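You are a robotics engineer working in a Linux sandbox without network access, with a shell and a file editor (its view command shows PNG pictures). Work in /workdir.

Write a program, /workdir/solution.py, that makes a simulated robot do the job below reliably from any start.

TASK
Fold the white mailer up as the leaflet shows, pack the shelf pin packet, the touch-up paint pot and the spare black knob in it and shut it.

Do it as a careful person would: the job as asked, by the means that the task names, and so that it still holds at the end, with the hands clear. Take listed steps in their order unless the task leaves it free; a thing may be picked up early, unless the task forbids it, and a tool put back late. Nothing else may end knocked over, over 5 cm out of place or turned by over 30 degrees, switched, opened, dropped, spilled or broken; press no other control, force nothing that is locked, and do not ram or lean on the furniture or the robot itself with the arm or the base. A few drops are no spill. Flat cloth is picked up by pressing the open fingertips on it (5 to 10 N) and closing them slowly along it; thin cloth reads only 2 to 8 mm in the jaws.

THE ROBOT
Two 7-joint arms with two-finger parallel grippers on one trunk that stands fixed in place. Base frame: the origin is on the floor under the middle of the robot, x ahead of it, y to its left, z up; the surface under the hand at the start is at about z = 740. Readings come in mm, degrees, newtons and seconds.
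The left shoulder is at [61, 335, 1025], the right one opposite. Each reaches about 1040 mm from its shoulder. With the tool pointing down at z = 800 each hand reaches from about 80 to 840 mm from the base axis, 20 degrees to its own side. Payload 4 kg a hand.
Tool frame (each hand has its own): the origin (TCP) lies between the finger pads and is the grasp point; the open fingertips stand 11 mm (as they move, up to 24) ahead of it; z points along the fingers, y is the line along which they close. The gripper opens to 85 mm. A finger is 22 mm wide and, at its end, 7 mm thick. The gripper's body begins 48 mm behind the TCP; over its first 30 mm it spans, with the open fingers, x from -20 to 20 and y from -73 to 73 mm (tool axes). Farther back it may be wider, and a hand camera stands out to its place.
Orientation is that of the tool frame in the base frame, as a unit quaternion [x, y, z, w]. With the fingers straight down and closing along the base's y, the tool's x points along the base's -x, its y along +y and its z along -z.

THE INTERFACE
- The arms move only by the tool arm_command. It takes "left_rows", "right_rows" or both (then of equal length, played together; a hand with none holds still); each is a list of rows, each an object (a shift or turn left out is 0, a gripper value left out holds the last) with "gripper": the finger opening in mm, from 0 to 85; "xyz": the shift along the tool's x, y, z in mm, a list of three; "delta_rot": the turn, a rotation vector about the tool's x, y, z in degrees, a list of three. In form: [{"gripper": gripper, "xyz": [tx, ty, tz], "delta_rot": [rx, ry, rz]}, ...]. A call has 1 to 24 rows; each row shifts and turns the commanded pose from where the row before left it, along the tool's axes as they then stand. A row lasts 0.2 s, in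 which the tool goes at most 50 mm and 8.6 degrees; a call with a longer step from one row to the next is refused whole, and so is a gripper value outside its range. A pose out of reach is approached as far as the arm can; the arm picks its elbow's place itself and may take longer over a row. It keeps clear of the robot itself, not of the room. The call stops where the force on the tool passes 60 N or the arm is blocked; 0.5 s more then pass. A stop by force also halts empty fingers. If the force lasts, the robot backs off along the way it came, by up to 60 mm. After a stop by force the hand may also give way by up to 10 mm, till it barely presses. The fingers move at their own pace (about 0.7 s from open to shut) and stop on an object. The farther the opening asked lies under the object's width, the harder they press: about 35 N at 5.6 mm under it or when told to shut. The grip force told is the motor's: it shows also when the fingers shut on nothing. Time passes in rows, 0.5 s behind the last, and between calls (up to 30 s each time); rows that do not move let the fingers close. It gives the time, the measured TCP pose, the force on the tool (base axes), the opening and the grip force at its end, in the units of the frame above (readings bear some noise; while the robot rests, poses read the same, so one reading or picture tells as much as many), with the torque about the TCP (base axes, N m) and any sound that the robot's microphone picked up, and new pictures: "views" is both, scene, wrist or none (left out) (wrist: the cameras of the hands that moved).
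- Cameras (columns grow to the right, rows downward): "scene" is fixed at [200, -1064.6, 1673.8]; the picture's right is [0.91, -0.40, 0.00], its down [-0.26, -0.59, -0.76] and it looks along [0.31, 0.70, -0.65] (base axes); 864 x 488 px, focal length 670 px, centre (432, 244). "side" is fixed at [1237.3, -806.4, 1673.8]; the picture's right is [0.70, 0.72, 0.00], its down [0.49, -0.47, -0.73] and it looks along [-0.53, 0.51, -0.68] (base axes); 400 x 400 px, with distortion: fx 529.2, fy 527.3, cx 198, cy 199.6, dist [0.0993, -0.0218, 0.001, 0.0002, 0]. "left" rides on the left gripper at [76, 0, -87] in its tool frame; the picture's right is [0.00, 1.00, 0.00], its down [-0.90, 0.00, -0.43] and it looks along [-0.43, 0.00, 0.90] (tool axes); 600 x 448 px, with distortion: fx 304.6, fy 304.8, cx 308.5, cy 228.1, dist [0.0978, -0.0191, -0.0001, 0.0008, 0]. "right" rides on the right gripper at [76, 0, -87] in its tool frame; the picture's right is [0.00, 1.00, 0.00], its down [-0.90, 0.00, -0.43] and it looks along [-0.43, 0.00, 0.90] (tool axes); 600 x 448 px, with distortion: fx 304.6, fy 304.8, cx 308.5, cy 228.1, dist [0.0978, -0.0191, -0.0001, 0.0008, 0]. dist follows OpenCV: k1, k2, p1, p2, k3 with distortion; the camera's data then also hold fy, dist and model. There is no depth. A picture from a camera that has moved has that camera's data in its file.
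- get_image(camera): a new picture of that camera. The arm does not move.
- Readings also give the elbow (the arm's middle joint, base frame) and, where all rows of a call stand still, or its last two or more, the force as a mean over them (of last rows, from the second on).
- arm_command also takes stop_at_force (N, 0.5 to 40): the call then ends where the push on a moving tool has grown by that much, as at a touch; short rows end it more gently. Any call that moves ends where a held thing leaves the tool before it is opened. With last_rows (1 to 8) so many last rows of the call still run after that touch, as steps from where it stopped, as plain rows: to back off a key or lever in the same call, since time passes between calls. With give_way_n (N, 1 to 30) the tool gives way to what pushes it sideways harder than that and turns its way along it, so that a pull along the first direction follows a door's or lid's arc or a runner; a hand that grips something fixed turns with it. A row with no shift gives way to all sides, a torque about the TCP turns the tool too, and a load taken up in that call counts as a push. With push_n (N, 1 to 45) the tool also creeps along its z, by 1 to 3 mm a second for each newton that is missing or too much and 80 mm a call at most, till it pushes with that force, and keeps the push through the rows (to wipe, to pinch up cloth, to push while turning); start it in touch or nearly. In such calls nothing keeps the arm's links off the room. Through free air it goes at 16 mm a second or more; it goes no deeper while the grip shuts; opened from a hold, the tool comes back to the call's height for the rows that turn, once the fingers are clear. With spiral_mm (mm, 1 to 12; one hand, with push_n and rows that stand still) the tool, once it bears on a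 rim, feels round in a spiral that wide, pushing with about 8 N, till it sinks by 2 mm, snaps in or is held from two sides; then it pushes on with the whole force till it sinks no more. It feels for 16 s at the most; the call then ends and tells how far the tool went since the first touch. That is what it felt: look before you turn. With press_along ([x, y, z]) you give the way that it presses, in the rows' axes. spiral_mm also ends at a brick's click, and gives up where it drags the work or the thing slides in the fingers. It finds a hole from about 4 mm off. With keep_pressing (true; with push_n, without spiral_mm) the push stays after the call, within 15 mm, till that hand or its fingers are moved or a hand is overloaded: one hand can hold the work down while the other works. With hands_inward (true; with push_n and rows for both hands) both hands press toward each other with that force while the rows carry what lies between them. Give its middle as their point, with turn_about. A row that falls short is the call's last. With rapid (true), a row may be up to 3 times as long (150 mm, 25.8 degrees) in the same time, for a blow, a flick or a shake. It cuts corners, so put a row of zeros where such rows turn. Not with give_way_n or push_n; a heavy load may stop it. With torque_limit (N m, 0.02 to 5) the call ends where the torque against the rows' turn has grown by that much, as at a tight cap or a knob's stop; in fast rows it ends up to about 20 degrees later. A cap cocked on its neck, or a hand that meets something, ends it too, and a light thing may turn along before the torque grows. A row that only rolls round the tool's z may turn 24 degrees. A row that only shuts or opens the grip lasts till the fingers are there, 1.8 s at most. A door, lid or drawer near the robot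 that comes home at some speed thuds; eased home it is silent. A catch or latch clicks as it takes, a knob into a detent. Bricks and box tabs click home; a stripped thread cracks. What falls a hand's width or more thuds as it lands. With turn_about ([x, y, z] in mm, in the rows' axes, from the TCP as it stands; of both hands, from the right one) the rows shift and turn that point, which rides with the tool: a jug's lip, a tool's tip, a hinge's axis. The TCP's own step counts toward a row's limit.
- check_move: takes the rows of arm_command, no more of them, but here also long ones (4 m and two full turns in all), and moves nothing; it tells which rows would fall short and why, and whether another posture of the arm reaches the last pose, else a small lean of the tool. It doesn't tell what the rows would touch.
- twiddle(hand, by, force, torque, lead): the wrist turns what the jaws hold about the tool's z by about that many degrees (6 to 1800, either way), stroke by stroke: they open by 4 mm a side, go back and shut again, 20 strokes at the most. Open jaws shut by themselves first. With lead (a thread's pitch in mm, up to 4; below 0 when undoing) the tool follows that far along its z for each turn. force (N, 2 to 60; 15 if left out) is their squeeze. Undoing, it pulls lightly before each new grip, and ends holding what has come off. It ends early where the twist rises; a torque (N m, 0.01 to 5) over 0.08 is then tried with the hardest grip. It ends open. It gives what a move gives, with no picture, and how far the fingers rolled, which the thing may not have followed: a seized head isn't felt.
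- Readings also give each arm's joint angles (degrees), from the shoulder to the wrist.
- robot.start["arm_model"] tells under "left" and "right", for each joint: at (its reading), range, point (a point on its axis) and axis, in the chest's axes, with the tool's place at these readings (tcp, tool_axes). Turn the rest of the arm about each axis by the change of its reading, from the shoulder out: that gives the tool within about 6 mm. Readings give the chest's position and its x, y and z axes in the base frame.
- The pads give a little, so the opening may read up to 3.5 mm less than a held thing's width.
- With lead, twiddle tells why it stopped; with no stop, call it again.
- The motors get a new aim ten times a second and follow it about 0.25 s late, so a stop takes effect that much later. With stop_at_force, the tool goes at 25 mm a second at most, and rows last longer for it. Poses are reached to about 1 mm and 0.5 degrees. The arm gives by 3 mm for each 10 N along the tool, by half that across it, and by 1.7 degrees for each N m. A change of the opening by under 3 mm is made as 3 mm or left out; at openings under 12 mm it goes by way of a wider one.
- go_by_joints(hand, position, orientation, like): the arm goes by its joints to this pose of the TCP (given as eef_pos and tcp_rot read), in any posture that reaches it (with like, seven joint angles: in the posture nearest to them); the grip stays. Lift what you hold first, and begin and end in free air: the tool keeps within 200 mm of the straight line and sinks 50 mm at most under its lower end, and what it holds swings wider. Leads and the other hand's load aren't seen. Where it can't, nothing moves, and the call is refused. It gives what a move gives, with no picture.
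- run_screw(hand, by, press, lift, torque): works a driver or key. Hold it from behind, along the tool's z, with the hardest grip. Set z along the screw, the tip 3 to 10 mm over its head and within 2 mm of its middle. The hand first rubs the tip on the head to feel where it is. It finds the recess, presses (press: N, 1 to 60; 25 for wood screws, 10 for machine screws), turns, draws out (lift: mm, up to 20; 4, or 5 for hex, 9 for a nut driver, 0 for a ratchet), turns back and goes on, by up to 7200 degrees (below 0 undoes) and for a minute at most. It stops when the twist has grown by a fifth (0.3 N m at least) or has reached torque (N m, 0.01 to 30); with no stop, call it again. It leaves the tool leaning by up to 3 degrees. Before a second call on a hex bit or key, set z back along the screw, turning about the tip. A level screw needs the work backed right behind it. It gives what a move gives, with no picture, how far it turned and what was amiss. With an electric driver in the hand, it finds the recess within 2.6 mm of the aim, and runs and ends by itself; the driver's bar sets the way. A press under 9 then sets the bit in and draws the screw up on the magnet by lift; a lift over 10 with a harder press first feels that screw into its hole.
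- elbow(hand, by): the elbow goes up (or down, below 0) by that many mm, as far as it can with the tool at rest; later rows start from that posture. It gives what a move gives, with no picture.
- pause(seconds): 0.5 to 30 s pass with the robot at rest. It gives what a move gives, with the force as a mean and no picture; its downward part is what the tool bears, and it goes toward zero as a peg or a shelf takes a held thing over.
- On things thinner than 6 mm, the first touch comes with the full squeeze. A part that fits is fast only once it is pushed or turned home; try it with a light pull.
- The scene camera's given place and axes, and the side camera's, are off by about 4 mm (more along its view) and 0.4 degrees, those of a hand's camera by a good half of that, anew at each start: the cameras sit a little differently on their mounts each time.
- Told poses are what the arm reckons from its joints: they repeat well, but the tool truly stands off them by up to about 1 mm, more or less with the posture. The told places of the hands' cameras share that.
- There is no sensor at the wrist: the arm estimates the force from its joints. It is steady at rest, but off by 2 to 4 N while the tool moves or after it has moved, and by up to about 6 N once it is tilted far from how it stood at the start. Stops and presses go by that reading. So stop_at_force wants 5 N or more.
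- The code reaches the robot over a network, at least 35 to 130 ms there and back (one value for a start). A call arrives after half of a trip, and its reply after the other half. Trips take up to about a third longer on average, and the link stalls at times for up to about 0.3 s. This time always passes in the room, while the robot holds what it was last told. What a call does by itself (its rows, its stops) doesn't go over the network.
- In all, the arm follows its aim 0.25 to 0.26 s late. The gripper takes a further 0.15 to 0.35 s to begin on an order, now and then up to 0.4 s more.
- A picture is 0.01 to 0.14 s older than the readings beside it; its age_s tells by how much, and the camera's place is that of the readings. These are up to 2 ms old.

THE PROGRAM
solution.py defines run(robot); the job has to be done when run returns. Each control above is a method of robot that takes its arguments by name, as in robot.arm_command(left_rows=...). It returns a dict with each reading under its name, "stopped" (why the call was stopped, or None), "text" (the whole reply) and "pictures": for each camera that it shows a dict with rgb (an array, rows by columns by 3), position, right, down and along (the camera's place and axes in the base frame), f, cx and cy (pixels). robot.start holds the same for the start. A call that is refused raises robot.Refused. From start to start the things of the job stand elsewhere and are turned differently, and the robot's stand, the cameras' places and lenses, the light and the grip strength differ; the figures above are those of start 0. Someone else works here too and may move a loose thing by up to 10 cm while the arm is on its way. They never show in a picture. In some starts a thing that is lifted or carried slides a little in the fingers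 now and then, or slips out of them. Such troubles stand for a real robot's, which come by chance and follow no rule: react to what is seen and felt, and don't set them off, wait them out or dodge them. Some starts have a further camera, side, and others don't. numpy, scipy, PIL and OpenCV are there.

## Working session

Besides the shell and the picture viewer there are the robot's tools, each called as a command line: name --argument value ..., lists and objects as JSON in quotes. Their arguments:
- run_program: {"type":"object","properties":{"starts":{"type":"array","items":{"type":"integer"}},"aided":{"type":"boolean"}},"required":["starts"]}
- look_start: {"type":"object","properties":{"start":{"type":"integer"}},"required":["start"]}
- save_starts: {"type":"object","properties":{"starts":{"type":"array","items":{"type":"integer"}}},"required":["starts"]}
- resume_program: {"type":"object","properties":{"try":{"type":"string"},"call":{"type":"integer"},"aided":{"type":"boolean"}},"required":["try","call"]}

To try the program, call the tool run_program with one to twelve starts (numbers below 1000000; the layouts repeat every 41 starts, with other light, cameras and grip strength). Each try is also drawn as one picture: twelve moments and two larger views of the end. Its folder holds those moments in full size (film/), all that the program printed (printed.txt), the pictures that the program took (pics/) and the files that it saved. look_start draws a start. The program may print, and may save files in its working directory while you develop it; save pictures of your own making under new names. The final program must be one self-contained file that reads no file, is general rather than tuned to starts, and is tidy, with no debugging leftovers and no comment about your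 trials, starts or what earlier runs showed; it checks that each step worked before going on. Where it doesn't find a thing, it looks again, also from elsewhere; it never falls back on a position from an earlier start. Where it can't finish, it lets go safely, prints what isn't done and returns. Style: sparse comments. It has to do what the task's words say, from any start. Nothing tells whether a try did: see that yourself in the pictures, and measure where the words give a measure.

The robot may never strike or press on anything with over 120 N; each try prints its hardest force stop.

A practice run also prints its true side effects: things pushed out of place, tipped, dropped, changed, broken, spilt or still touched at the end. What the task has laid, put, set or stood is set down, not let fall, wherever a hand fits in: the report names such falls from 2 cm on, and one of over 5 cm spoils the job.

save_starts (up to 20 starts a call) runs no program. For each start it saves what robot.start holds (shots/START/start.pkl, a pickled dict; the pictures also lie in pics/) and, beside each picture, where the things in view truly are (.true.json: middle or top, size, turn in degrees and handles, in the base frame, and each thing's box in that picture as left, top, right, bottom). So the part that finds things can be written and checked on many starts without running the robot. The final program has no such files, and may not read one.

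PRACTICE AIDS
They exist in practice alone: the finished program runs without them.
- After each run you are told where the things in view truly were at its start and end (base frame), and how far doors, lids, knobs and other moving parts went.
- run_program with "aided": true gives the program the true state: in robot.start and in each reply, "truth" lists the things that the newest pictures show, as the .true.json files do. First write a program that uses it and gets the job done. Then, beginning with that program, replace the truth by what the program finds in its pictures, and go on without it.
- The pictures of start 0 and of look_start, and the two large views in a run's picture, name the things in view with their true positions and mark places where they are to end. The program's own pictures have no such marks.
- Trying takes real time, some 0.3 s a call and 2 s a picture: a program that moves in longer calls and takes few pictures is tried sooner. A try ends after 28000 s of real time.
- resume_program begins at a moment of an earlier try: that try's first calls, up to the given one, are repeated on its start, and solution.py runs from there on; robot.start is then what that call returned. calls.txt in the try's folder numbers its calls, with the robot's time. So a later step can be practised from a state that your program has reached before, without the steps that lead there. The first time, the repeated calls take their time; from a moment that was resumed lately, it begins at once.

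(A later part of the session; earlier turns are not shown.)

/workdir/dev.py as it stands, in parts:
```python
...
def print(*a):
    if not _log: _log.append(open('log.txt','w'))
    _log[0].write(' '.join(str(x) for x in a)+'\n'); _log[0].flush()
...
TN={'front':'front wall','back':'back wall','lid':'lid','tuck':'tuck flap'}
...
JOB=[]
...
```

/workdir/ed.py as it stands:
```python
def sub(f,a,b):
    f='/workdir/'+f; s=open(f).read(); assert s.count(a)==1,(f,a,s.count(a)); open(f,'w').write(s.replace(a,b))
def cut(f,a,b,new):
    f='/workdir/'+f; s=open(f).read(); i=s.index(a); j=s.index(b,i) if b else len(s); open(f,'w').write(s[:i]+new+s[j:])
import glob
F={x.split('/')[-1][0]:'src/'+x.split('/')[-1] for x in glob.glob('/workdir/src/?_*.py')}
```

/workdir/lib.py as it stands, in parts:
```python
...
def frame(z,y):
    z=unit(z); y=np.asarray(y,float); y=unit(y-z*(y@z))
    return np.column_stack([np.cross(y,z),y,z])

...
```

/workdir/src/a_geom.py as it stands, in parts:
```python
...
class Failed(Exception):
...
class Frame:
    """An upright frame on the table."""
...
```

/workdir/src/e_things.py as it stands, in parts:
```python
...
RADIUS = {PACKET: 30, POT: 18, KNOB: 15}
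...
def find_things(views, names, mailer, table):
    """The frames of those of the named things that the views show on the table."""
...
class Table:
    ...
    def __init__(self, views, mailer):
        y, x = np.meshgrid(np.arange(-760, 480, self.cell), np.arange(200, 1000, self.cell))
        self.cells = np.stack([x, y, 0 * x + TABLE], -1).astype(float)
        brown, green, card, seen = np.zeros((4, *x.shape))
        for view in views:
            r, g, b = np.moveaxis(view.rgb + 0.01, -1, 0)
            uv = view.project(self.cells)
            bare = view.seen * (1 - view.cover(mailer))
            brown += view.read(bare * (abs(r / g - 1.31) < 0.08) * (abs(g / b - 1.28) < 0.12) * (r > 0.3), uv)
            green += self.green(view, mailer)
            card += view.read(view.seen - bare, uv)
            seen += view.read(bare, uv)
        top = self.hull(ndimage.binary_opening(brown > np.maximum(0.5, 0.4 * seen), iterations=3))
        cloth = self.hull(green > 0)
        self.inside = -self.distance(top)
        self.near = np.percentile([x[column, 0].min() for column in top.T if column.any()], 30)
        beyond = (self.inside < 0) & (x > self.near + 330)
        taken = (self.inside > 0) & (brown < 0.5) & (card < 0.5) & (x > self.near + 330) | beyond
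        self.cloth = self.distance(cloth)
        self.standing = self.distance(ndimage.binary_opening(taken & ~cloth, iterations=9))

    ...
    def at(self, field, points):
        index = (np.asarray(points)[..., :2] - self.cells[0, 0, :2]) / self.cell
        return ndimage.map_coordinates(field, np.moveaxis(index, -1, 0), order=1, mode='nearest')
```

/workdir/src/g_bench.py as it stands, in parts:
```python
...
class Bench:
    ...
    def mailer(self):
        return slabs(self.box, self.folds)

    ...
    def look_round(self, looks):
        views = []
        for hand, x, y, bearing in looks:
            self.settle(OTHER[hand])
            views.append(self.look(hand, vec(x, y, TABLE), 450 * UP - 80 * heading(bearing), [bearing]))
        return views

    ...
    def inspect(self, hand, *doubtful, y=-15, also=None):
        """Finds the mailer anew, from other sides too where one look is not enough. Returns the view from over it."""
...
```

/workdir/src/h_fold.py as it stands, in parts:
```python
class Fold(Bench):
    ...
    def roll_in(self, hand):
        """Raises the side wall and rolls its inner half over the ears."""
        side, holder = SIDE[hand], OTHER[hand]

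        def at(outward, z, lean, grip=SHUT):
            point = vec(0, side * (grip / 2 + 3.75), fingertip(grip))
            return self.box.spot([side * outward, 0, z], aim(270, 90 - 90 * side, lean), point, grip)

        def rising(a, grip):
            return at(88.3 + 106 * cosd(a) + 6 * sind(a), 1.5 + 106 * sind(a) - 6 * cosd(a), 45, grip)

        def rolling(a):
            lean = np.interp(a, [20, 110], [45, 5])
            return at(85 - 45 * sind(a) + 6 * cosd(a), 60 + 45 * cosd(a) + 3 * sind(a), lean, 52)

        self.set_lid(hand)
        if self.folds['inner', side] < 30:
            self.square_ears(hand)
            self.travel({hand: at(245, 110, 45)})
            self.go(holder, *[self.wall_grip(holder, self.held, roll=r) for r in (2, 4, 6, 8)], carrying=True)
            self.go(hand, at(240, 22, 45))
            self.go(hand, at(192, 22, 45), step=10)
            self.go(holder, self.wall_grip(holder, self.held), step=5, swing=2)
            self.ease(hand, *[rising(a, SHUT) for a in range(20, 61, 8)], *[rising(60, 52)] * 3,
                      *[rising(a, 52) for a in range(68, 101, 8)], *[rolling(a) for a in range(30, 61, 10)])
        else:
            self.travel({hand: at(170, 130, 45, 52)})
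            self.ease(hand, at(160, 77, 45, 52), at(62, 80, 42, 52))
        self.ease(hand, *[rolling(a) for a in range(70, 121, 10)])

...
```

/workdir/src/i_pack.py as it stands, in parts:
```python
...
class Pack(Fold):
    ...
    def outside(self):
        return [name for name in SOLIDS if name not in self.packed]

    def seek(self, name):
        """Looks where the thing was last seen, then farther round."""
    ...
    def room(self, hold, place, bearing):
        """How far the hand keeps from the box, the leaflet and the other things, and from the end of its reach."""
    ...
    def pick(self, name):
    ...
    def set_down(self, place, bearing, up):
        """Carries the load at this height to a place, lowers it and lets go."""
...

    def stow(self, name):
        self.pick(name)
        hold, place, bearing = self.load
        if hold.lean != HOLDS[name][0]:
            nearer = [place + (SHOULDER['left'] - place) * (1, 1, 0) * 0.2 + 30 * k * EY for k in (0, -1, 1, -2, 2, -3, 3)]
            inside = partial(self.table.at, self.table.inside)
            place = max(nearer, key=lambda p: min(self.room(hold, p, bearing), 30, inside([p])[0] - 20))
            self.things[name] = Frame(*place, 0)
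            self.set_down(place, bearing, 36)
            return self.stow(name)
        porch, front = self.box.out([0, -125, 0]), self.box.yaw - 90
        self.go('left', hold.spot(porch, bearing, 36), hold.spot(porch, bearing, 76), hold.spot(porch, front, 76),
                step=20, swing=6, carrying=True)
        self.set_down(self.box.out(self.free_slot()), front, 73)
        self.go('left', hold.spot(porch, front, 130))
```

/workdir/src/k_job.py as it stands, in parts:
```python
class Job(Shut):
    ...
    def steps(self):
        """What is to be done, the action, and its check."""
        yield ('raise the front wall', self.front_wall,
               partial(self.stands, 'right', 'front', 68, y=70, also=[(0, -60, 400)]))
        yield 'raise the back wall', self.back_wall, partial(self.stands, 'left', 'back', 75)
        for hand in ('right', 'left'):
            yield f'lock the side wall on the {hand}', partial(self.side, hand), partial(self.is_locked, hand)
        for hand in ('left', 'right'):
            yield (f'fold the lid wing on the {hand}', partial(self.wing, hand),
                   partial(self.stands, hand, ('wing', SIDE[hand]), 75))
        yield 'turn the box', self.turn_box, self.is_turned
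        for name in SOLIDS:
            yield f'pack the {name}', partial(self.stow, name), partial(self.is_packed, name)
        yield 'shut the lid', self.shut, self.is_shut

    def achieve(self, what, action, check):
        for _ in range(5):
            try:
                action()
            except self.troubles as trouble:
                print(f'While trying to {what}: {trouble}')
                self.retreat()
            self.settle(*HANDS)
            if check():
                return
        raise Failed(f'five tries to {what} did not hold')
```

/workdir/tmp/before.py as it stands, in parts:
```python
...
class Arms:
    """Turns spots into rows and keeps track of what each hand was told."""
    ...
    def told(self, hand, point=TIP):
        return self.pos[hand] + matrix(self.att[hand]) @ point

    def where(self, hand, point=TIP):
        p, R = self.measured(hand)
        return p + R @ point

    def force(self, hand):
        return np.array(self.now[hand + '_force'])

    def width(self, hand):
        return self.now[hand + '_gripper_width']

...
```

View /workdir/tmp/m.png

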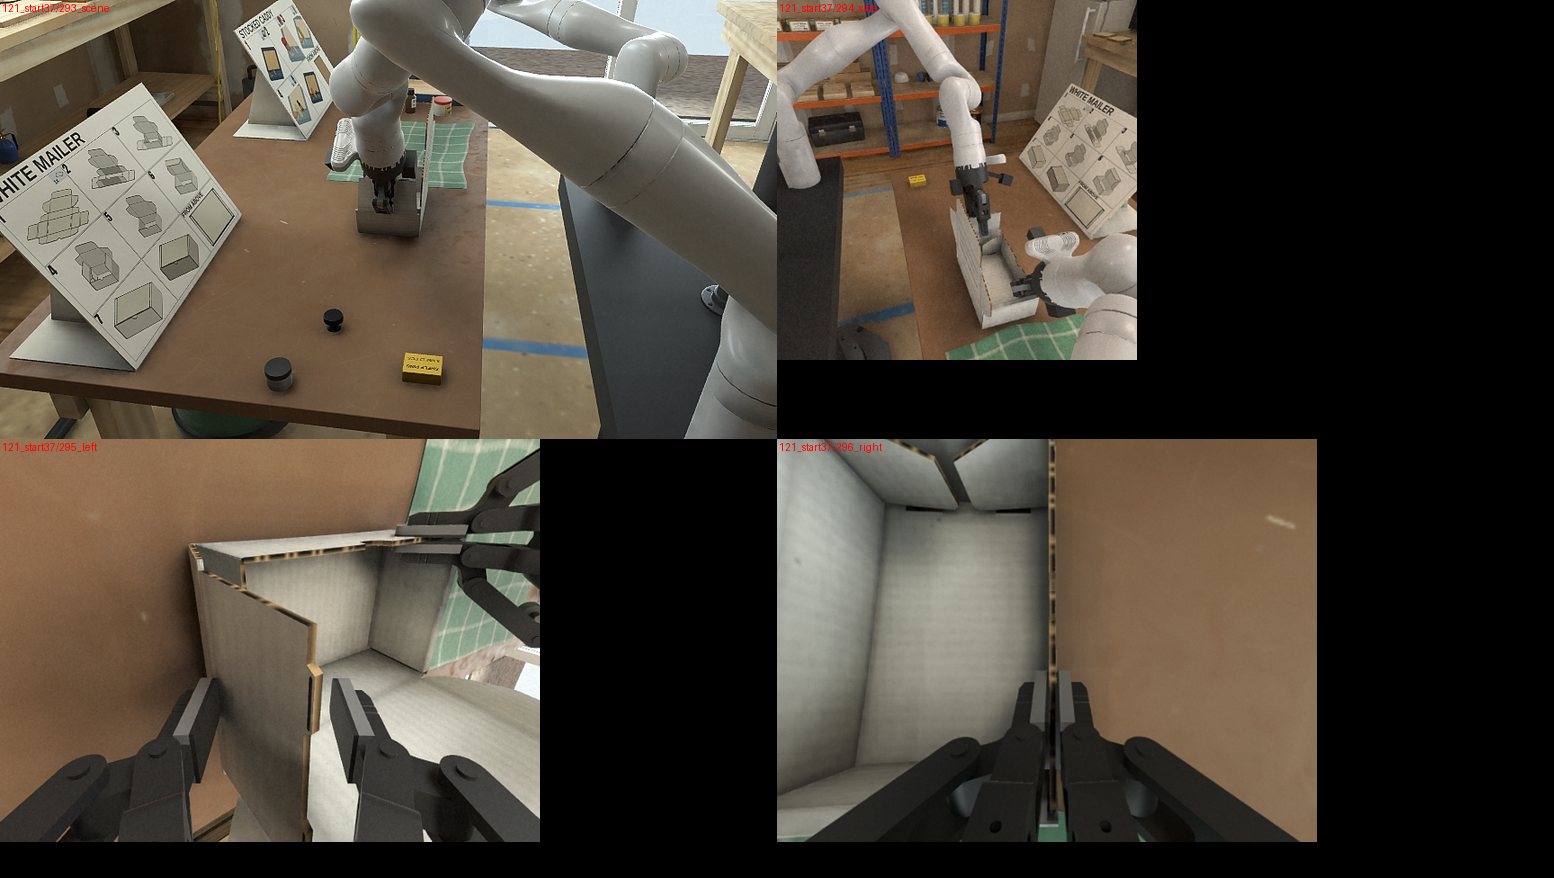

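resume_program --try "118_start37" --call 248

```text
start 37: the program ran to its end; ended at 636 s after 4 calls; force stops 0; side effects: spares box front is still touched; spares box right inner is still touched; picture: runs/122_start37/film.png
truly, at the start (base frame, mm): white mailer middle [434.0, -57.0, 741.0], turned -95.0 degrees; shelf pin packet middle [411.0, 217.0, 750.0], turned 0.0 degrees; white mailer inside top [438.0, -57.0, 743.0], turned -95.0 degrees; touch-up paint pot middle [600.0, 260.0, 755.0], turned 3.0 degrees; spare black knob middle [552.0, 141.0, 752.0], turned -170.0 degrees; white mailer right back ear middle [509.0, -173.0, 741.0], turned to 0.0 degrees (shut 90.0, open 0.0); white mailer back wall middle [520.0, -64.0, 741.0], turned to -0.0 degrees (shut 90.0, open 0.0); white mailer right lid wing middle [596.0, -169.0, 741.0], turned to 0.0 degrees (shut 90.0, open 0.0); white mailer lid middle [604.0, -71.0, 741.0], turned to -0.0 degrees (shut 90.0, open 0.0); white mailer right outer wall middle [424.0, -174.0, 741.0], turned to -0.0 degrees (shut 90.0, open 0.0); white mailer right wall top middle [421.0, -207.0, 741.0], turned to 0.0 degrees (shut 90.0, open 0.0); white mailer right inner wall middle [419.0, -239.0, 741.0], turned to 0.0 degrees (shut 90.0, open 0.0); white mailer tuck flap middle [684.0, -77.0, 741.0], turned to -0.0 degrees (shut 90.0, open 0.0); white mailer left back ear middle [527.0, 46.0, 741.0], turned to 0.0 degrees (shut 90.0, open 0.0); white mailer right front ear middle [340.0, -159.0, 741.0], turned to -0.0 degrees (shut 90.0, open 0.0); white mailer left lid wing middle [613.0, 28.0, 741.0], turned to 0.0 degrees (shut 90.0, open 0.0)
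truly, at the end (base frame, mm): white mailer middle [510.0, -212.0, 742.0], turned 90.0 degrees; shelf pin packet middle [411.0, 217.0, 750.0], turned 0.0 degrees; white mailer inside top [506.0, -212.0, 743.0], turned 90.0 degrees; touch-up paint pot middle [600.0, 260.0, 755.0], turned 3.0 degrees; spare black knob middle [552.0, 141.0, 752.0], turned -170.0 degrees; white mailer right inner wall middle [509.0, -40.0, 783.0], turned to 4.9 degrees (shut 90.0, open 0.0); white mailer left front ear middle [542.0, -297.0, 770.0], turned to 89.5 degrees (shut 90.0, open 0.0); white mailer front wall middle [566.0, -212.0, 771.0], turned to 90.3 degrees (shut 90.0, open 0.0); white mailer left wall top middle [510.0, -297.0, 800.0], turned to 91.7 degrees (shut 90.0, open 0.0); white mailer left inner wall middle [510.0, -294.0, 771.0], turned to 87.6 degrees (shut 90.0, open 0.0); white mailer right wall top middle [509.0, -65.0, 762.0], turned to 17.9 degrees (shut 90.0, open 0.0); white mailer left outer wall middle [510.0, -301.0, 771.0], turned to 89.5 degrees (shut 90.0, open 0.0); white mailer left back ear middle [478.0, -297.0, 770.0], turned to 89.5 degrees (shut 90.0, open 0.0); white mailer right outer wall middle [509.0, -96.0, 751.0], turned to 18.0 degrees (shut 90.0, open 0.0); white mailer right lid wing middle [448.0, -114.0, 856.0], turned to -2.5 degrees (shut 90.0, open 0.0); white mailer right back ear middle [477.0, -130.0, 770.0], turned to 95.4 degrees (shut 90.0, open 0.0)
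truly, parts that move: white mailer right back ear turns from 90 (shut) to 0 (open) degrees: 0 at the start, -45.4 to 161.1 on the way, 95.4 at the end; white mailer back wall turns from 90 (shut) to 0 (open) degrees: -0 at the start, -0.1 to 152.3 on the way, 88.4 at the end; white mailer right lid wing turns from 90 (shut) to 0 (open) degrees: 0 at the start, -15.6 to 0.6 on the way, -2.5 at the end; white mailer lid turns from 90 (shut) to 0 (open) degrees: -0 at the start, -4.6 to 12.9 on the way, -0.9 at the end; white mailer right outer wall turns from 90 (shut) to 0 (open) degrees: -0 at the start, -1.4 to 18 on the way, 18 at the end; white mailer right wall top turns from 90 (shut) to 0 (open) degrees: 0 at the start, 0 to 17.9 on the way, 17.9 at the end; white mailer right inner wall turns from 90 (shut) to 0 (open) degrees: 0 at the start, 0 to 6.6 on the way, 4.9 at the end; white mailer tuck flap turns from 90 (shut) to 0 (open) degrees: -0 at the start, -0 to 3.3 on the way, 0.9 at the end
time: 635.6
left_eef_pos: [507.6, -29.8, 824.6]
left_tcp_rot: [0.923, -0.002, -0.001, 0.386]
left_force: [-0.2, 0.8, 1.7]
left_ft_torque: [0.35, -0.29, 0.2]
left_gripper_width: 51.5
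left_gripper_force: 0.1
left_joint angles: [-16.9, 66.3, -60.6, 100.6, 26.8, 20.0, -36.5]
left_elbow: [424.2, 450.0, 1199.1]
right_eef_pos: [566.1, -264.8, 800.8]
right_tcp_rot: [0.671, 0.675, 0.219, -0.215]
right_force: [0.2, -3.5, 15.9]
right_ft_torque: [-0.02, -0.18, 0.14]
right_gripper_width: 2.6
right_gripper_force: 39.2
right_joint angles: [-48.5, 81.7, -81.3, 89.8, 50.7, 60.2, 60.7]
right_elbow: [326.9, -647.9, 1092.0]
left joints allow a turn about the tool's z of: [250.0, -220.0]
chest position: [-0.2, 0.2, 1024.9]
chest axes: [[1.0, 0.0, 0.0002], [0.0, 1.0, 0.0], [-0.0002, 0.0, 1.0]]
```

resume_program --try "118_start37" --call 247

```text
start 37: the program ran to its end; ended at 631 s after 4 calls; force stops 0; side effects: spares box front is still touched; spares box right inner is still touched; picture: runs/123_start37/film.png
truly, at the start (base frame, mm): white mailer middle [434.0, -57.0, 741.0], turned -95.0 degrees; shelf pin packet middle [411.0, 217.0, 750.0], turned 0.0 degrees; white mailer inside top [438.0, -57.0, 743.0], turned -95.0 degrees; touch-up paint pot middle [600.0, 260.0, 755.0], turned 3.0 degrees; spare black knob middle [552.0, 141.0, 752.0], turned -170.0 degrees; white mailer right back ear middle [509.0, -173.0, 741.0], turned to 0.0 degrees (shut 90.0, open 0.0); white mailer back wall middle [520.0, -64.0, 741.0], turned to -0.0 degrees (shut 90.0, open 0.0); white mailer right lid wing middle [596.0, -169.0, 741.0], turned to 0.0 degrees (shut 90.0, open 0.0); white mailer lid middle [604.0, -71.0, 741.0], turned to -0.0 degrees (shut 90.0, open 0.0); white mailer right outer wall middle [424.0, -174.0, 741.0], turned to -0.0 degrees (shut 90.0, open 0.0); white mailer right wall top middle [421.0, -207.0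, 741.0], turned to 0.0 degrees (shut 90.0, open 0.0); white mailer right inner wall middle [419.0, -239.0, 741.0], turned to 0.0 degrees (shut 90.0, open 0.0); white mailer tuck flap middle [684.0, -77.0, 741.0], turned to -0.0 degrees (shut 90.0, open 0.0); white mailer left back ear middle [527.0, 46.0, 741.0], turned to 0.0 degrees (shut 90.0, open 0.0); white mailer right front ear middle [340.0, -159.0, 741.0], turned to -0.0 degrees (shut 90.0, open 0.0); white mailer left lid wing middle [613.0, 28.0, 741.0], turned to 0.0 degrees (shut 90.0, open 0.0)
truly, at the end (base frame, mm): white mailer middle [510.0, -218.0, 741.0], turned 91.0 degrees; shelf pin packet middle [411.0, 217.0, 750.0], turned 0.0 degrees; white mailer inside top [506.0, -218.0, 743.0], turned 91.0 degrees; touch-up paint pot middle [600.0, 260.0, 755.0], turned 3.0 degrees; spare black knob middle [552.0, 141.0, 752.0], turned -170.0 degrees; white mailer right inner wall middle [508.0, -36.0, 751.0], turned to 6.6 degrees (shut 90.0, open 0.0); white mailer left front ear middle [542.0, -303.0, 770.0], turned to 89.5 degrees (shut 90.0, open 0.0); white mailer front wall middle [566.0, -218.0, 771.0], turned to 90.2 degrees (shut 90.0, open 0.0); white mailer left wall top middle [511.0, -303.0, 800.0], turned to 91.7 degrees (shut 90.0, open 0.0); white mailer left inner wall middle [510.0, -299.0, 771.0], turned to 87.6 degrees (shut 90.0, open 0.0); white mailer left outer wall middle [511.0, -307.0, 771.0], turned to 89.5 degrees (shut 90.0, open 0.0); white mailer right wall top middle [508.0, -67.0, 743.0], turned to 6.7 degrees (shut 90.0, open 0.0); white mailer left back ear middle [478.0, -303.0, 770.0], turned to 89.5 degrees (shut 90.0, open 0.0); white mailer right outer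 wall middle [509.0, -100.0, 742.0], turned to 1.3 degrees (shut 90.0, open 0.0); white mailer back wall middle [452.0, -219.0, 771.0], turned to 88.4 degrees (shut 90.0, open 0.0); white mailer left lid wing middle [449.0, -317.0, 856.0], turned to -1.8 degrees (shut 90.0, open 0.0)
truly, parts that move: white mailer right back ear turns from 90 (shut) to 0 (open) degrees: 0 at the start, -45.4 to 161.1 on the way, 95.5 at the end; white mailer back wall turns from 90 (shut) to 0 (open) degrees: -0 at the start, -0.1 to 152.3 on the way, 88.4 at the end; white mailer right lid wing turns from 90 (shut) to 0 (open) degrees: 0 at the start, -15.6 to 0.6 on the way, -2.6 at the end; white mailer lid turns from 90 (shut) to 0 (open) degrees: -0 at the start, -4.6 to 12.9 on the way, -0.9 at the end; white mailer right outer wall turns from 90 (shut) to 0 (open) degrees: -0 at the start, -1.4 to 4.3 on the way, 1.3 at the end; white mailer right wall top turns from 90 (shut) to 0 (open) degrees: 0 at the start, 0 to 6.7 on the way, 6.7 at the end; white mailer right inner wall turns from 90 (shut) to 0 (open) degrees: 0 at the start, 0 to 6.6 on the way, 6.6 at the end; white mailer tuck flap turns from 90 (shut) to 0 (open) degrees: -0 at the start, -0 to 3.3 on the way, 0.9 at the end
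time: 630.3
left_eef_pos: [508.9, 5.5, 776.0]
left_tcp_rot: [0.925, 0.002, 0.0, 0.381]
left_force: [-0.8, 8.5, 1.1]
left_ft_torque: [0.16, 0.15, 0.15]
left_gripper_width: 4.3
left_gripper_force: 2.2
left_joint angles: [-20.4, 71.3, -58.2, 102.3, 30.9, 17.8, -34.0]
left_elbow: [429.2, 476.0, 1165.1]
right_eef_pos: [566.4, -270.6, 800.7]
right_tcp_rot: [0.67, 0.673, 0.223, -0.219]
right_force: [-0.3, -11.1, 15.6]
right_ft_torque: [0.09, -0.11, 0.38]
right_gripper_width: 3.3
right_gripper_force: 39.3
right_joint angles: [-49.2, 82.2, -81.7, 89.4, 50.4, 60.8, 61.7]
right_elbow: [323.9, -651.9, 1088.0]
right joints allow a turn about the tool's z of: [310.0, -130.0]
chest position: [-0.3, 0.2, 1024.9]
chest axes: [[1.0, 0.0, 0.0003], [0.0, 1.0, 0.0], [-0.0003, 0.0, 1.0]]
```

```bash
cd /workdir && ./M -c 3 -s 0.8 'runs/123_start37/pics/*_scene.png' 'runs/123_start37/pics/*_left.png' 'runs/123_start37/pics/*_right.png' 'runs/122_start37/pics/*_scene.png' 'runs/122_start37/pics/*_left.png' 'runs/122_start37/pics/*_right.png'
```

```text
6 (2073, 780)
```

View /workdir/tmp/m.png

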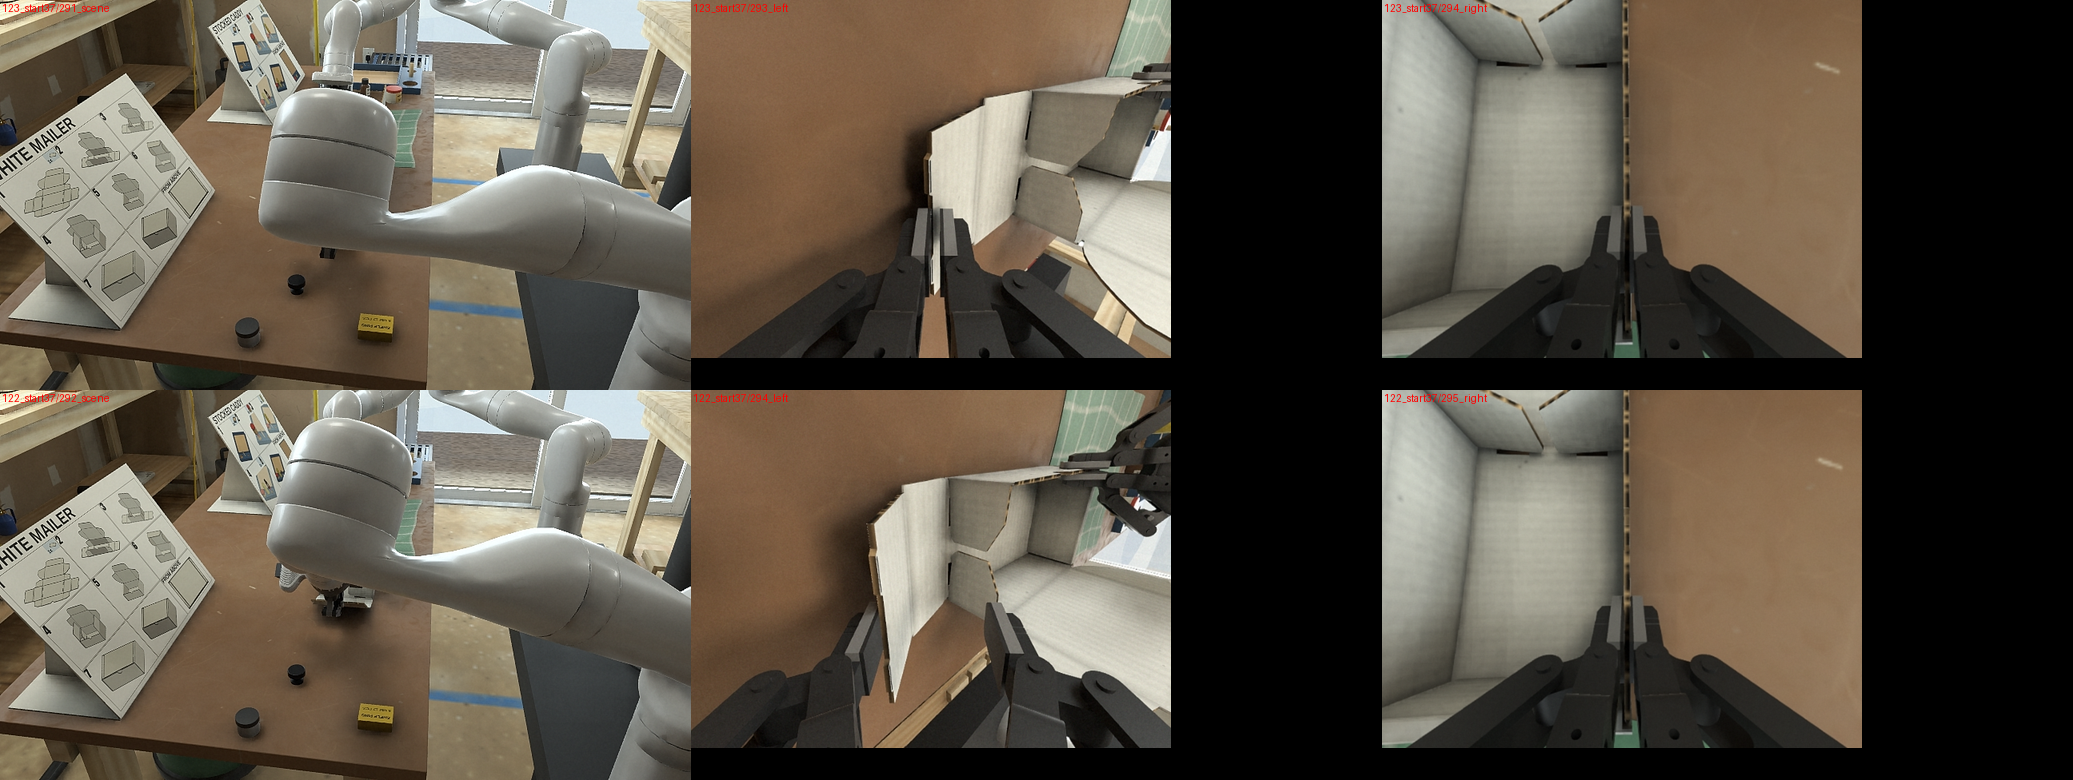

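resume_program --try "118_start37" --call 245

```text
start 37: the program ran to its end; ended at 628 s after 4 calls; force stops 0; side effects: spares box front is still touched; picture: runs/124_start37/film.png
truly, at the start (base frame, mm): white mailer middle [434.0, -57.0, 741.0], turned -95.0 degrees; shelf pin packet middle [411.0, 217.0, 750.0], turned 0.0 degrees; white mailer inside top [438.0, -57.0, 743.0], turned -95.0 degrees; touch-up paint pot middle [600.0, 260.0, 755.0], turned 3.0 degrees; spare black knob middle [552.0, 141.0, 752.0], turned -170.0 degrees; white mailer right back ear middle [509.0, -173.0, 741.0], turned to 0.0 degrees (shut 90.0, open 0.0); white mailer back wall middle [520.0, -64.0, 741.0], turned to -0.0 degrees (shut 90.0, open 0.0); white mailer right lid wing middle [596.0, -169.0, 741.0], turned to 0.0 degrees (shut 90.0, open 0.0); white mailer lid middle [604.0, -71.0, 741.0], turned to -0.0 degrees (shut 90.0, open 0.0); white mailer right outer wall middle [424.0, -174.0, 741.0], turned to -0.0 degrees (shut 90.0, open 0.0); white mailer right wall top middle [421.0, -207.0, 741.0], turned to 0.0 degrees (shut 90.0, open 0.0); white mailer right inner wall middle [419.0, -239.0, 741.0], turned to 0.0 degrees (shut 90.0, open 0.0); white mailer tuck flap middle [684.0, -77.0, 741.0], turned to -0.0 degrees (shut 90.0, open 0.0); white mailer left back ear middle [527.0, 46.0, 741.0], turned to 0.0 degrees (shut 90.0, open 0.0); white mailer right front ear middle [340.0, -159.0, 741.0], turned to -0.0 degrees (shut 90.0, open 0.0); white mailer left lid wing middle [613.0, 28.0, 741.0], turned to 0.0 degrees (shut 90.0, open 0.0)
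truly, at the end (base frame, mm): white mailer middle [508.0, -214.0, 750.0], turned 90.0 degrees; shelf pin packet middle [411.0, 217.0, 750.0], turned 0.0 degrees; white mailer inside top [504.0, -214.0, 751.0], turned 90.0 degrees; touch-up paint pot middle [600.0, 260.0, 755.0], turned 3.0 degrees; spare black knob middle [552.0, 141.0, 752.0], turned -170.0 degrees; white mailer left front ear middle [539.0, -300.0, 773.0], turned to 89.5 degrees (shut 90.0, open 0.0); white mailer front wall middle [564.0, -215.0, 779.0], turned to 90.0 degrees (shut 90.0, open 0.0); white mailer left wall top middle [508.0, -302.0, 804.0], turned to 91.7 degrees (shut 90.0, open 0.0); white mailer left inner wall middle [508.0, -297.0, 775.0], turned to 87.6 degrees (shut 90.0, open 0.0); white mailer left outer wall middle [508.0, -304.0, 774.0], turned to 89.5 degrees (shut 90.0, open 0.0); white mailer right inner wall middle [507.0, -31.0, 761.0], turned to 1.0 degrees (shut 90.0, open 0.0); white mailer left back ear middle [475.0, -300.0, 774.0], turned to 89.5 degrees (shut 90.0, open 0.0); white mailer right wall top middle [507.0, -63.0, 758.0], turned to 0.9 degrees (shut 90.0, open 0.0); white mailer back wall middle [450.0, -215.0, 779.0], turned to 88.3 degrees (shut 90.0, open 0.0); white mailer left lid wing middle [446.0, -319.0, 858.0], turned to -1.8 degrees (shut 90.0, open 0.0); white mailer lid middle [447.0, -220.0, 863.0], turned to -0.9 degrees (shut 90.0, open 0.0)
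truly, parts that move: white mailer right back ear turns from 90 (shut) to 0 (open) degrees: 0 at the start, -45.4 to 161.1 on the way, 95.5 at the end; white mailer back wall turns from 90 (shut) to 0 (open) degrees: -0 at the start, -0.1 to 152.3 on the way, 88.3 at the end; white mailer right lid wing turns from 90 (shut) to 0 (open) degrees: 0 at the start, -15.6 to 0.6 on the way, -2.6 at the end; white mailer lid turns from 90 (shut) to 0 (open) degrees: -0 at the start, -4.6 to 12.9 on the way, -0.9 at the end; white mailer right outer wall turns from 90 (shut) to 0 (open) degrees: -0 at the start, -1.4 to 4.3 on the way, 0.5 at the end; white mailer right wall top turns from 90 (shut) to 0 (open) degrees: 0 at the start, 0 to 3.2 on the way, 0.9 at the end; white mailer right inner wall turns from 90 (shut) to 0 (open) degrees: 0 at the start, 0 to 1.5 on the way, 1 at the end; white mailer tuck flap turns from 90 (shut) to 0 (open) degrees: -0 at the start, -0 to 3.3 on the way, 0.9 at the end
time: 627.4
left_eef_pos: [507.6, 49.4, 775.7]
left_tcp_rot: [0.923, 0.0, -0.001, 0.384]
left_force: [0.0, 1.3, 0.8]
left_ft_torque: [0.16, 0.08, 0.23]
left_gripper_width: 4.0
left_gripper_force: 0.0
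left_joint angles: [-27.1, 72.3, -59.7, 104.1, 29.9, 20.6, -28.5]
left_elbow: [412.2, 519.0, 1158.1]
right_eef_pos: [564.2, -270.8, 805.1]
right_tcp_rot: [0.657, 0.659, 0.258, -0.259]
right_force: [-0.4, 3.2, 0.4]
right_ft_torque: [-0.51, -0.15, -0.04]
right_gripper_width: 2.6
right_gripper_force: 39.2
right_joint angles: [-51.7, 86.7, -84.3, 88.0, 47.8, 62.1, 65.9]
right_elbow: [310.9, -665.9, 1055.0]
left joints allow a turn about the tool's z of: [240.0, -230.0]
chest position: [0.0, 0.2, 1024.9]
chest axes: [[1.0, 0.0, 0.0], [0.0, 1.0, 0.0], [0.0, 0.0, 1.0]]
```

```bash
cd /workdir && ./M -c 2 -s 0.9 'runs/124_start37/pics/*.png'
```

```text
4 (1554, 878)
```

View /workdir/tmp/m.png

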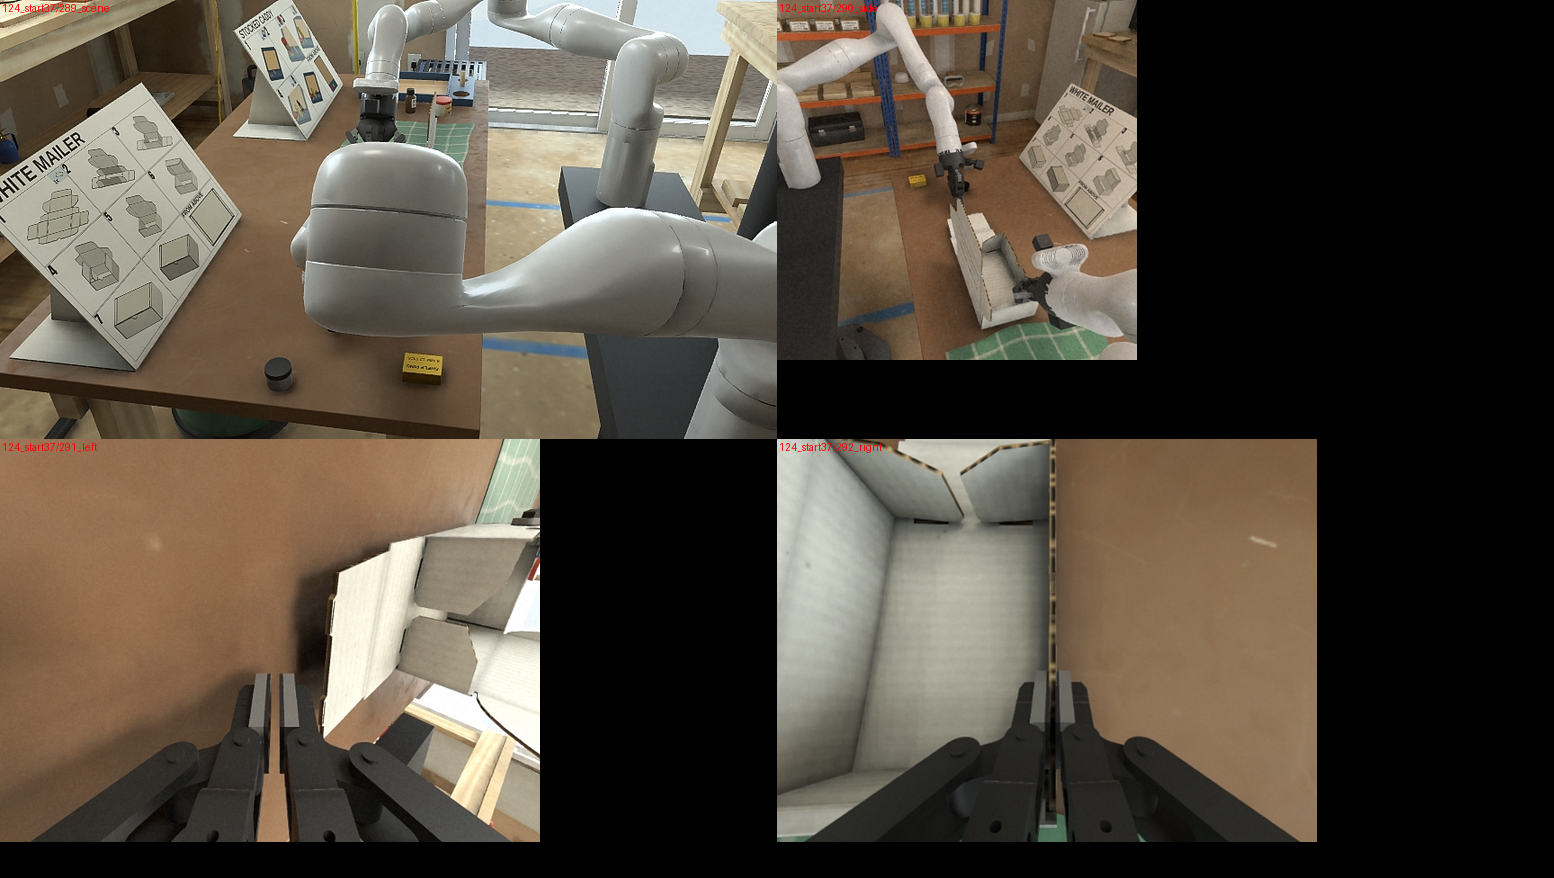

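```bash
cd /workdir && cat > solution.py <<'E'
def run(robot):
    s=robot.start
    for h in ('left','right'): print(h,s[h+'_eef_pos'],s[h+'_tcp_rot'],s[h+'_force'],s[h+'_gripper_width'])
E
```

```text
(no output)
```

resume_program --try "118_start37" --call 243

```text
start 37: the program ran to its end; ended at 625 s after 0 calls; force stops 0; side effects: spares box front is still touched; picture: runs/125_start37/film.png
truly, at the start (base frame, mm): white mailer middle [434.0, -57.0, 741.0], turned -95.0 degrees; shelf pin packet middle [411.0, 217.0, 750.0], turned 0.0 degrees; white mailer inside top [438.0, -57.0, 743.0], turned -95.0 degrees; touch-up paint pot middle [600.0, 260.0, 755.0], turned 3.0 degrees; spare black knob middle [552.0, 141.0, 752.0], turned -170.0 degrees; white mailer right back ear middle [509.0, -173.0, 741.0], turned to 0.0 degrees (shut 90.0, open 0.0); white mailer back wall middle [520.0, -64.0, 741.0], turned to -0.0 degrees (shut 90.0, open 0.0); white mailer right lid wing middle [596.0, -169.0, 741.0], turned to 0.0 degrees (shut 90.0, open 0.0); white mailer lid middle [604.0, -71.0, 741.0], turned to -0.0 degrees (shut 90.0, open 0.0); white mailer right outer wall middle [424.0, -174.0, 741.0], turned to -0.0 degrees (shut 90.0, open 0.0); white mailer right wall top middle [421.0, -207.0, 741.0], turned to 0.0 degrees (shut 90.0, open 0.0); white mailer right inner wall middle [419.0, -239.0, 741.0], turned to 0.0 degrees (shut 90.0, open 0.0); white mailer tuck flap middle [684.0, -77.0, 741.0], turned to -0.0 degrees (shut 90.0, open 0.0); white mailer left back ear middle [527.0, 46.0, 741.0], turned to 0.0 degrees (shut 90.0, open 0.0); white mailer right front ear middle [340.0, -159.0, 741.0], turned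 to -0.0 degrees (shut 90.0, open 0.0); white mailer left lid wing middle [613.0, 28.0, 741.0], turned to 0.0 degrees (shut 90.0, open 0.0)
truly, at the end (base frame, mm): white mailer middle [507.0, -209.0, 742.0], turned 90.0 degrees; shelf pin packet middle [411.0, 217.0, 750.0], turned 0.0 degrees; white mailer inside top [503.0, -209.0, 743.0], turned 90.0 degrees; touch-up paint pot middle [600.0, 260.0, 755.0], turned 3.0 degrees; spare black knob middle [552.0, 141.0, 752.0], turned -170.0 degrees; white mailer left front ear middle [539.0, -295.0, 770.0], turned to 89.5 degrees (shut 90.0, open 0.0); white mailer front wall middle [564.0, -209.0, 771.0], turned to 90.0 degrees (shut 90.0, open 0.0); white mailer left wall top middle [508.0, -295.0, 800.0], turned to 91.7 degrees (shut 90.0, open 0.0); white mailer left inner wall middle [508.0, -291.0, 771.0], turned to 87.6 degrees (shut 90.0, open 0.0); white mailer left outer wall middle [508.0, -298.0, 771.0], turned to 89.5 degrees (shut 90.0, open 0.0); white mailer left back ear middle [475.0, -295.0, 770.0], turned to 89.5 degrees (shut 90.0, open 0.0); white mailer back wall middle [450.0, -209.0, 771.0], turned to 88.3 degrees (shut 90.0, open 0.0); white mailer right front ear middle [539.0, -126.0, 770.0], turned to 93.9 degrees (shut 90.0, open 0.0); white mailer left lid wing middle [446.0, -308.0, 856.0], turned to -1.8 degrees (shut 90.0, open 0.0); white mailer lid middle [446.0, -209.0, 855.0], turned to -1.3 degrees (shut 90.0, open 0.0); white mailer right inner wall middle [507.0, -26.0, 743.0], turned to 1.1 degrees (shut 90.0, open 0.0)
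truly, parts that move: white mailer right back ear turns from 90 (shut) to 0 (open) degrees: 0 at the start, -45.4 to 161.1 on the way, 95.5 at the end; white mailer back wall turns from 90 (shut) to 0 (open) degrees: -0 at the start, -0.1 to 152.3 on the way, 88.3 at the end; white mailer right lid wing turns from 90 (shut) to 0 (open) degrees: 0 at the start, -15.6 to 0.6 on the way, -2.6 at the end; white mailer lid turns from 90 (shut) to 0 (open) degrees: -0 at the start, -4.6 to 12.9 on the way, -1.3 at the end; white mailer right outer wall turns from 90 (shut) to 0 (open) degrees: -0 at the start, -1.4 to 4.3 on the way, 0.5 at the end; white mailer right wall top turns from 90 (shut) to 0 (open) degrees: 0 at the start, 0 to 3.2 on the way, 1 at the end; white mailer right inner wall turns from 90 (shut) to 0 (open) degrees: 0 at the start, 0 to 1.5 on the way, 1.1 at the end; white mailer tuck flap turns from 90 (shut) to 0 (open) degrees: -0 at the start, -0 to 3.3 on the way, 0.9 at the end
left [507.5, 54.4, 863.7] [0.923, 0.0, -0.001, 0.385] [0.4, 0.2, 0.2] 4.0
right [564.0, -262.6, 792.6] [0.674, 0.675, 0.212, -0.212] [-1.1, 1.0, 1.0] 2.6
```

```bash
cd /workdir && ./R - <<'E'
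from ed import *
sub(F['e'],"""        self.near = np.percentile([x[column, 0].min() for column in top.T if column.any()], 30)
""","""        self.near = np.percentile([x[column, 0].min() for column in top.T if column.any()], 30)
        self.left = y[top].max()
""")
sub(F['i'],"""    def stow(self, name):
        self.pick(name)
        hold, place, bearing = self.load
        if hold.lean != HOLDS[name][0]:
            nearer = [place + (SHOULDER['left'] - place) * (1, 1, 0) * 0.2 + 30 * k * EY for k in (0, -1, 1, -2, 2, -3, 3)]
            inside = partial(self.table.at, self.table.inside)
            place = max(nearer, key=lambda p: min(self.room(hold, p, bearing), 30, inside([p])[0] - 20))
            self.things[name] = Frame(*place, 0)
            self.set_down(place, bearing, 36)
            return self.stow(name)
""","""    def set_aside(self):
        \"\"\"Stands the load at the table's left end, where there is most room.\"\"\"
        hold, _, bearing = self.load
        places = [vec(self.table.near + x, self.table.left - y, TABLE) for y in (50, 80, 110) for x in range(50, 330, 10)]
        place = max(places, key=lambda p: min(self.room(hold, p, bearing), 50) + 0.1 * p[1])
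        self.things[hold.name] = Frame(*place, 0)
        self.set_down(place, bearing, 36)

    def in_the_way(self):
        return [name for name, frame in self.things.items() if frame.origin[1] - RADIUS[name] < self.table.left - 200]

    def make_room(self):
        for name in self.in_the_way():
            self.pick(name)
            self.set_aside()
            self.seek(name)
            self.inspect('right', y=70)

    def stow(self, name):
        self.pick(name)
        hold, _, bearing = self.load
        if hold.lean != HOLDS[name][0]:
            self.set_aside()
            return self.stow(name)
""")
sub(F['k'],"""        yield ('raise the front wall', self.front_wall,
""","""        yield 'make room for the mailer', self.make_room, lambda: not self.in_the_way()
        yield ('raise the front wall', self.front_wall,
""")
sub(F['k'],"""            if check():
                return
""","""            if check():
                return
            self.things.update(find_things(self.look_round(ROUNDS[1][:2]), self.outside(), self.mailer(), self.table))
""")
sub(F['h'],"for r in (2, 4, 6, 8)], carrying=True)","for r in range(2, 13, 2)], carrying=True)")
E
cat >> dev.py <<'E'
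def roll_log():
    m0=Arms.move
    def _t(self,ways,*a,**k):
        st=[x for x in traceback.extract_stack() if '/src/' in x.filename and x.name not in('go','move','<lambda>','ease')]
        r=m0(self,ways,*a,**k); f=st[-1]; R=self.robot; B=JOB[0].box
        if f.name=='roll_in' and ('wall_grip' in f.line or 'at(192' in f.line or 'at(240' in f.line):
            R.get_image(camera='scene'); m=R.T['white mailer']; s=1 if ('left' in ways)!=('wall_grip' in f.line) else -1
            w=R.T.get('white mailer '+TN['inner',s],{'centre':(0,0,0)})
            print('   R#%d'%R.n,f.lineno,'wall z',round(w['centre'][2]-740),'box z',round(m['centre'][2]-740),m.get('tilt'),*[f'{h[0]} F{(self.force(h)@B.axes).round().astype(int)} dz{self.where(h)[2]-self.told(h)[2]:.1f}' for h in HANDS])
        if f.name=='lock_wall' and 'at(84, 18, 0)' in f.line: print('   W#%d'%R.n,[self.width(h) for h in ways])
        return r
    Arms.move=_t
E
./D "dev.AIDED=1; dev.watch(); dev.roll_log(); dev.drive(robot)"; cat solution.py; grep -n "near" src/e_things.py
```

```text
import sys; sys.path.insert(0,'/workdir'); import dev
def run(robot):
    dev.AIDED=1; dev.watch(); dev.roll_log(); dev.drive(robot)
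96:        self.near = np.percentile([x[column, 0].min() for column in top.T if column.any()], 30)
98:        beyond = (self.inside < 0) & (x > self.near + 330)
99:        taken = (self.inside > 0) & (brown < 0.5) & (card < 0.5) & (x > self.near + 330) | beyond
128:        return ndimage.map_coordinates(field, np.moveaxis(index, -1, 0), order=1, mode='nearest')
```

```bash
cd /workdir && ./R - <<'E'
from ed import *
sub(F['i'],"""            self.set_aside()
            return self.stow(name)
""","""            self.set_aside()
            raise Failed(f'the {name} had to be brought nearer first')
""")
sub(F['i'],"""        place = max(places, key=lambda p: min(self.room(hold, p, bearing), 50) + 0.1 * p[1])
""","""        place = max(places, key=lambda p: min(self.room(hold, p, bearing), 50) + 0.1 * p[1] - 0.02 * p[0])
""")
E
```

```text
(no output)
```

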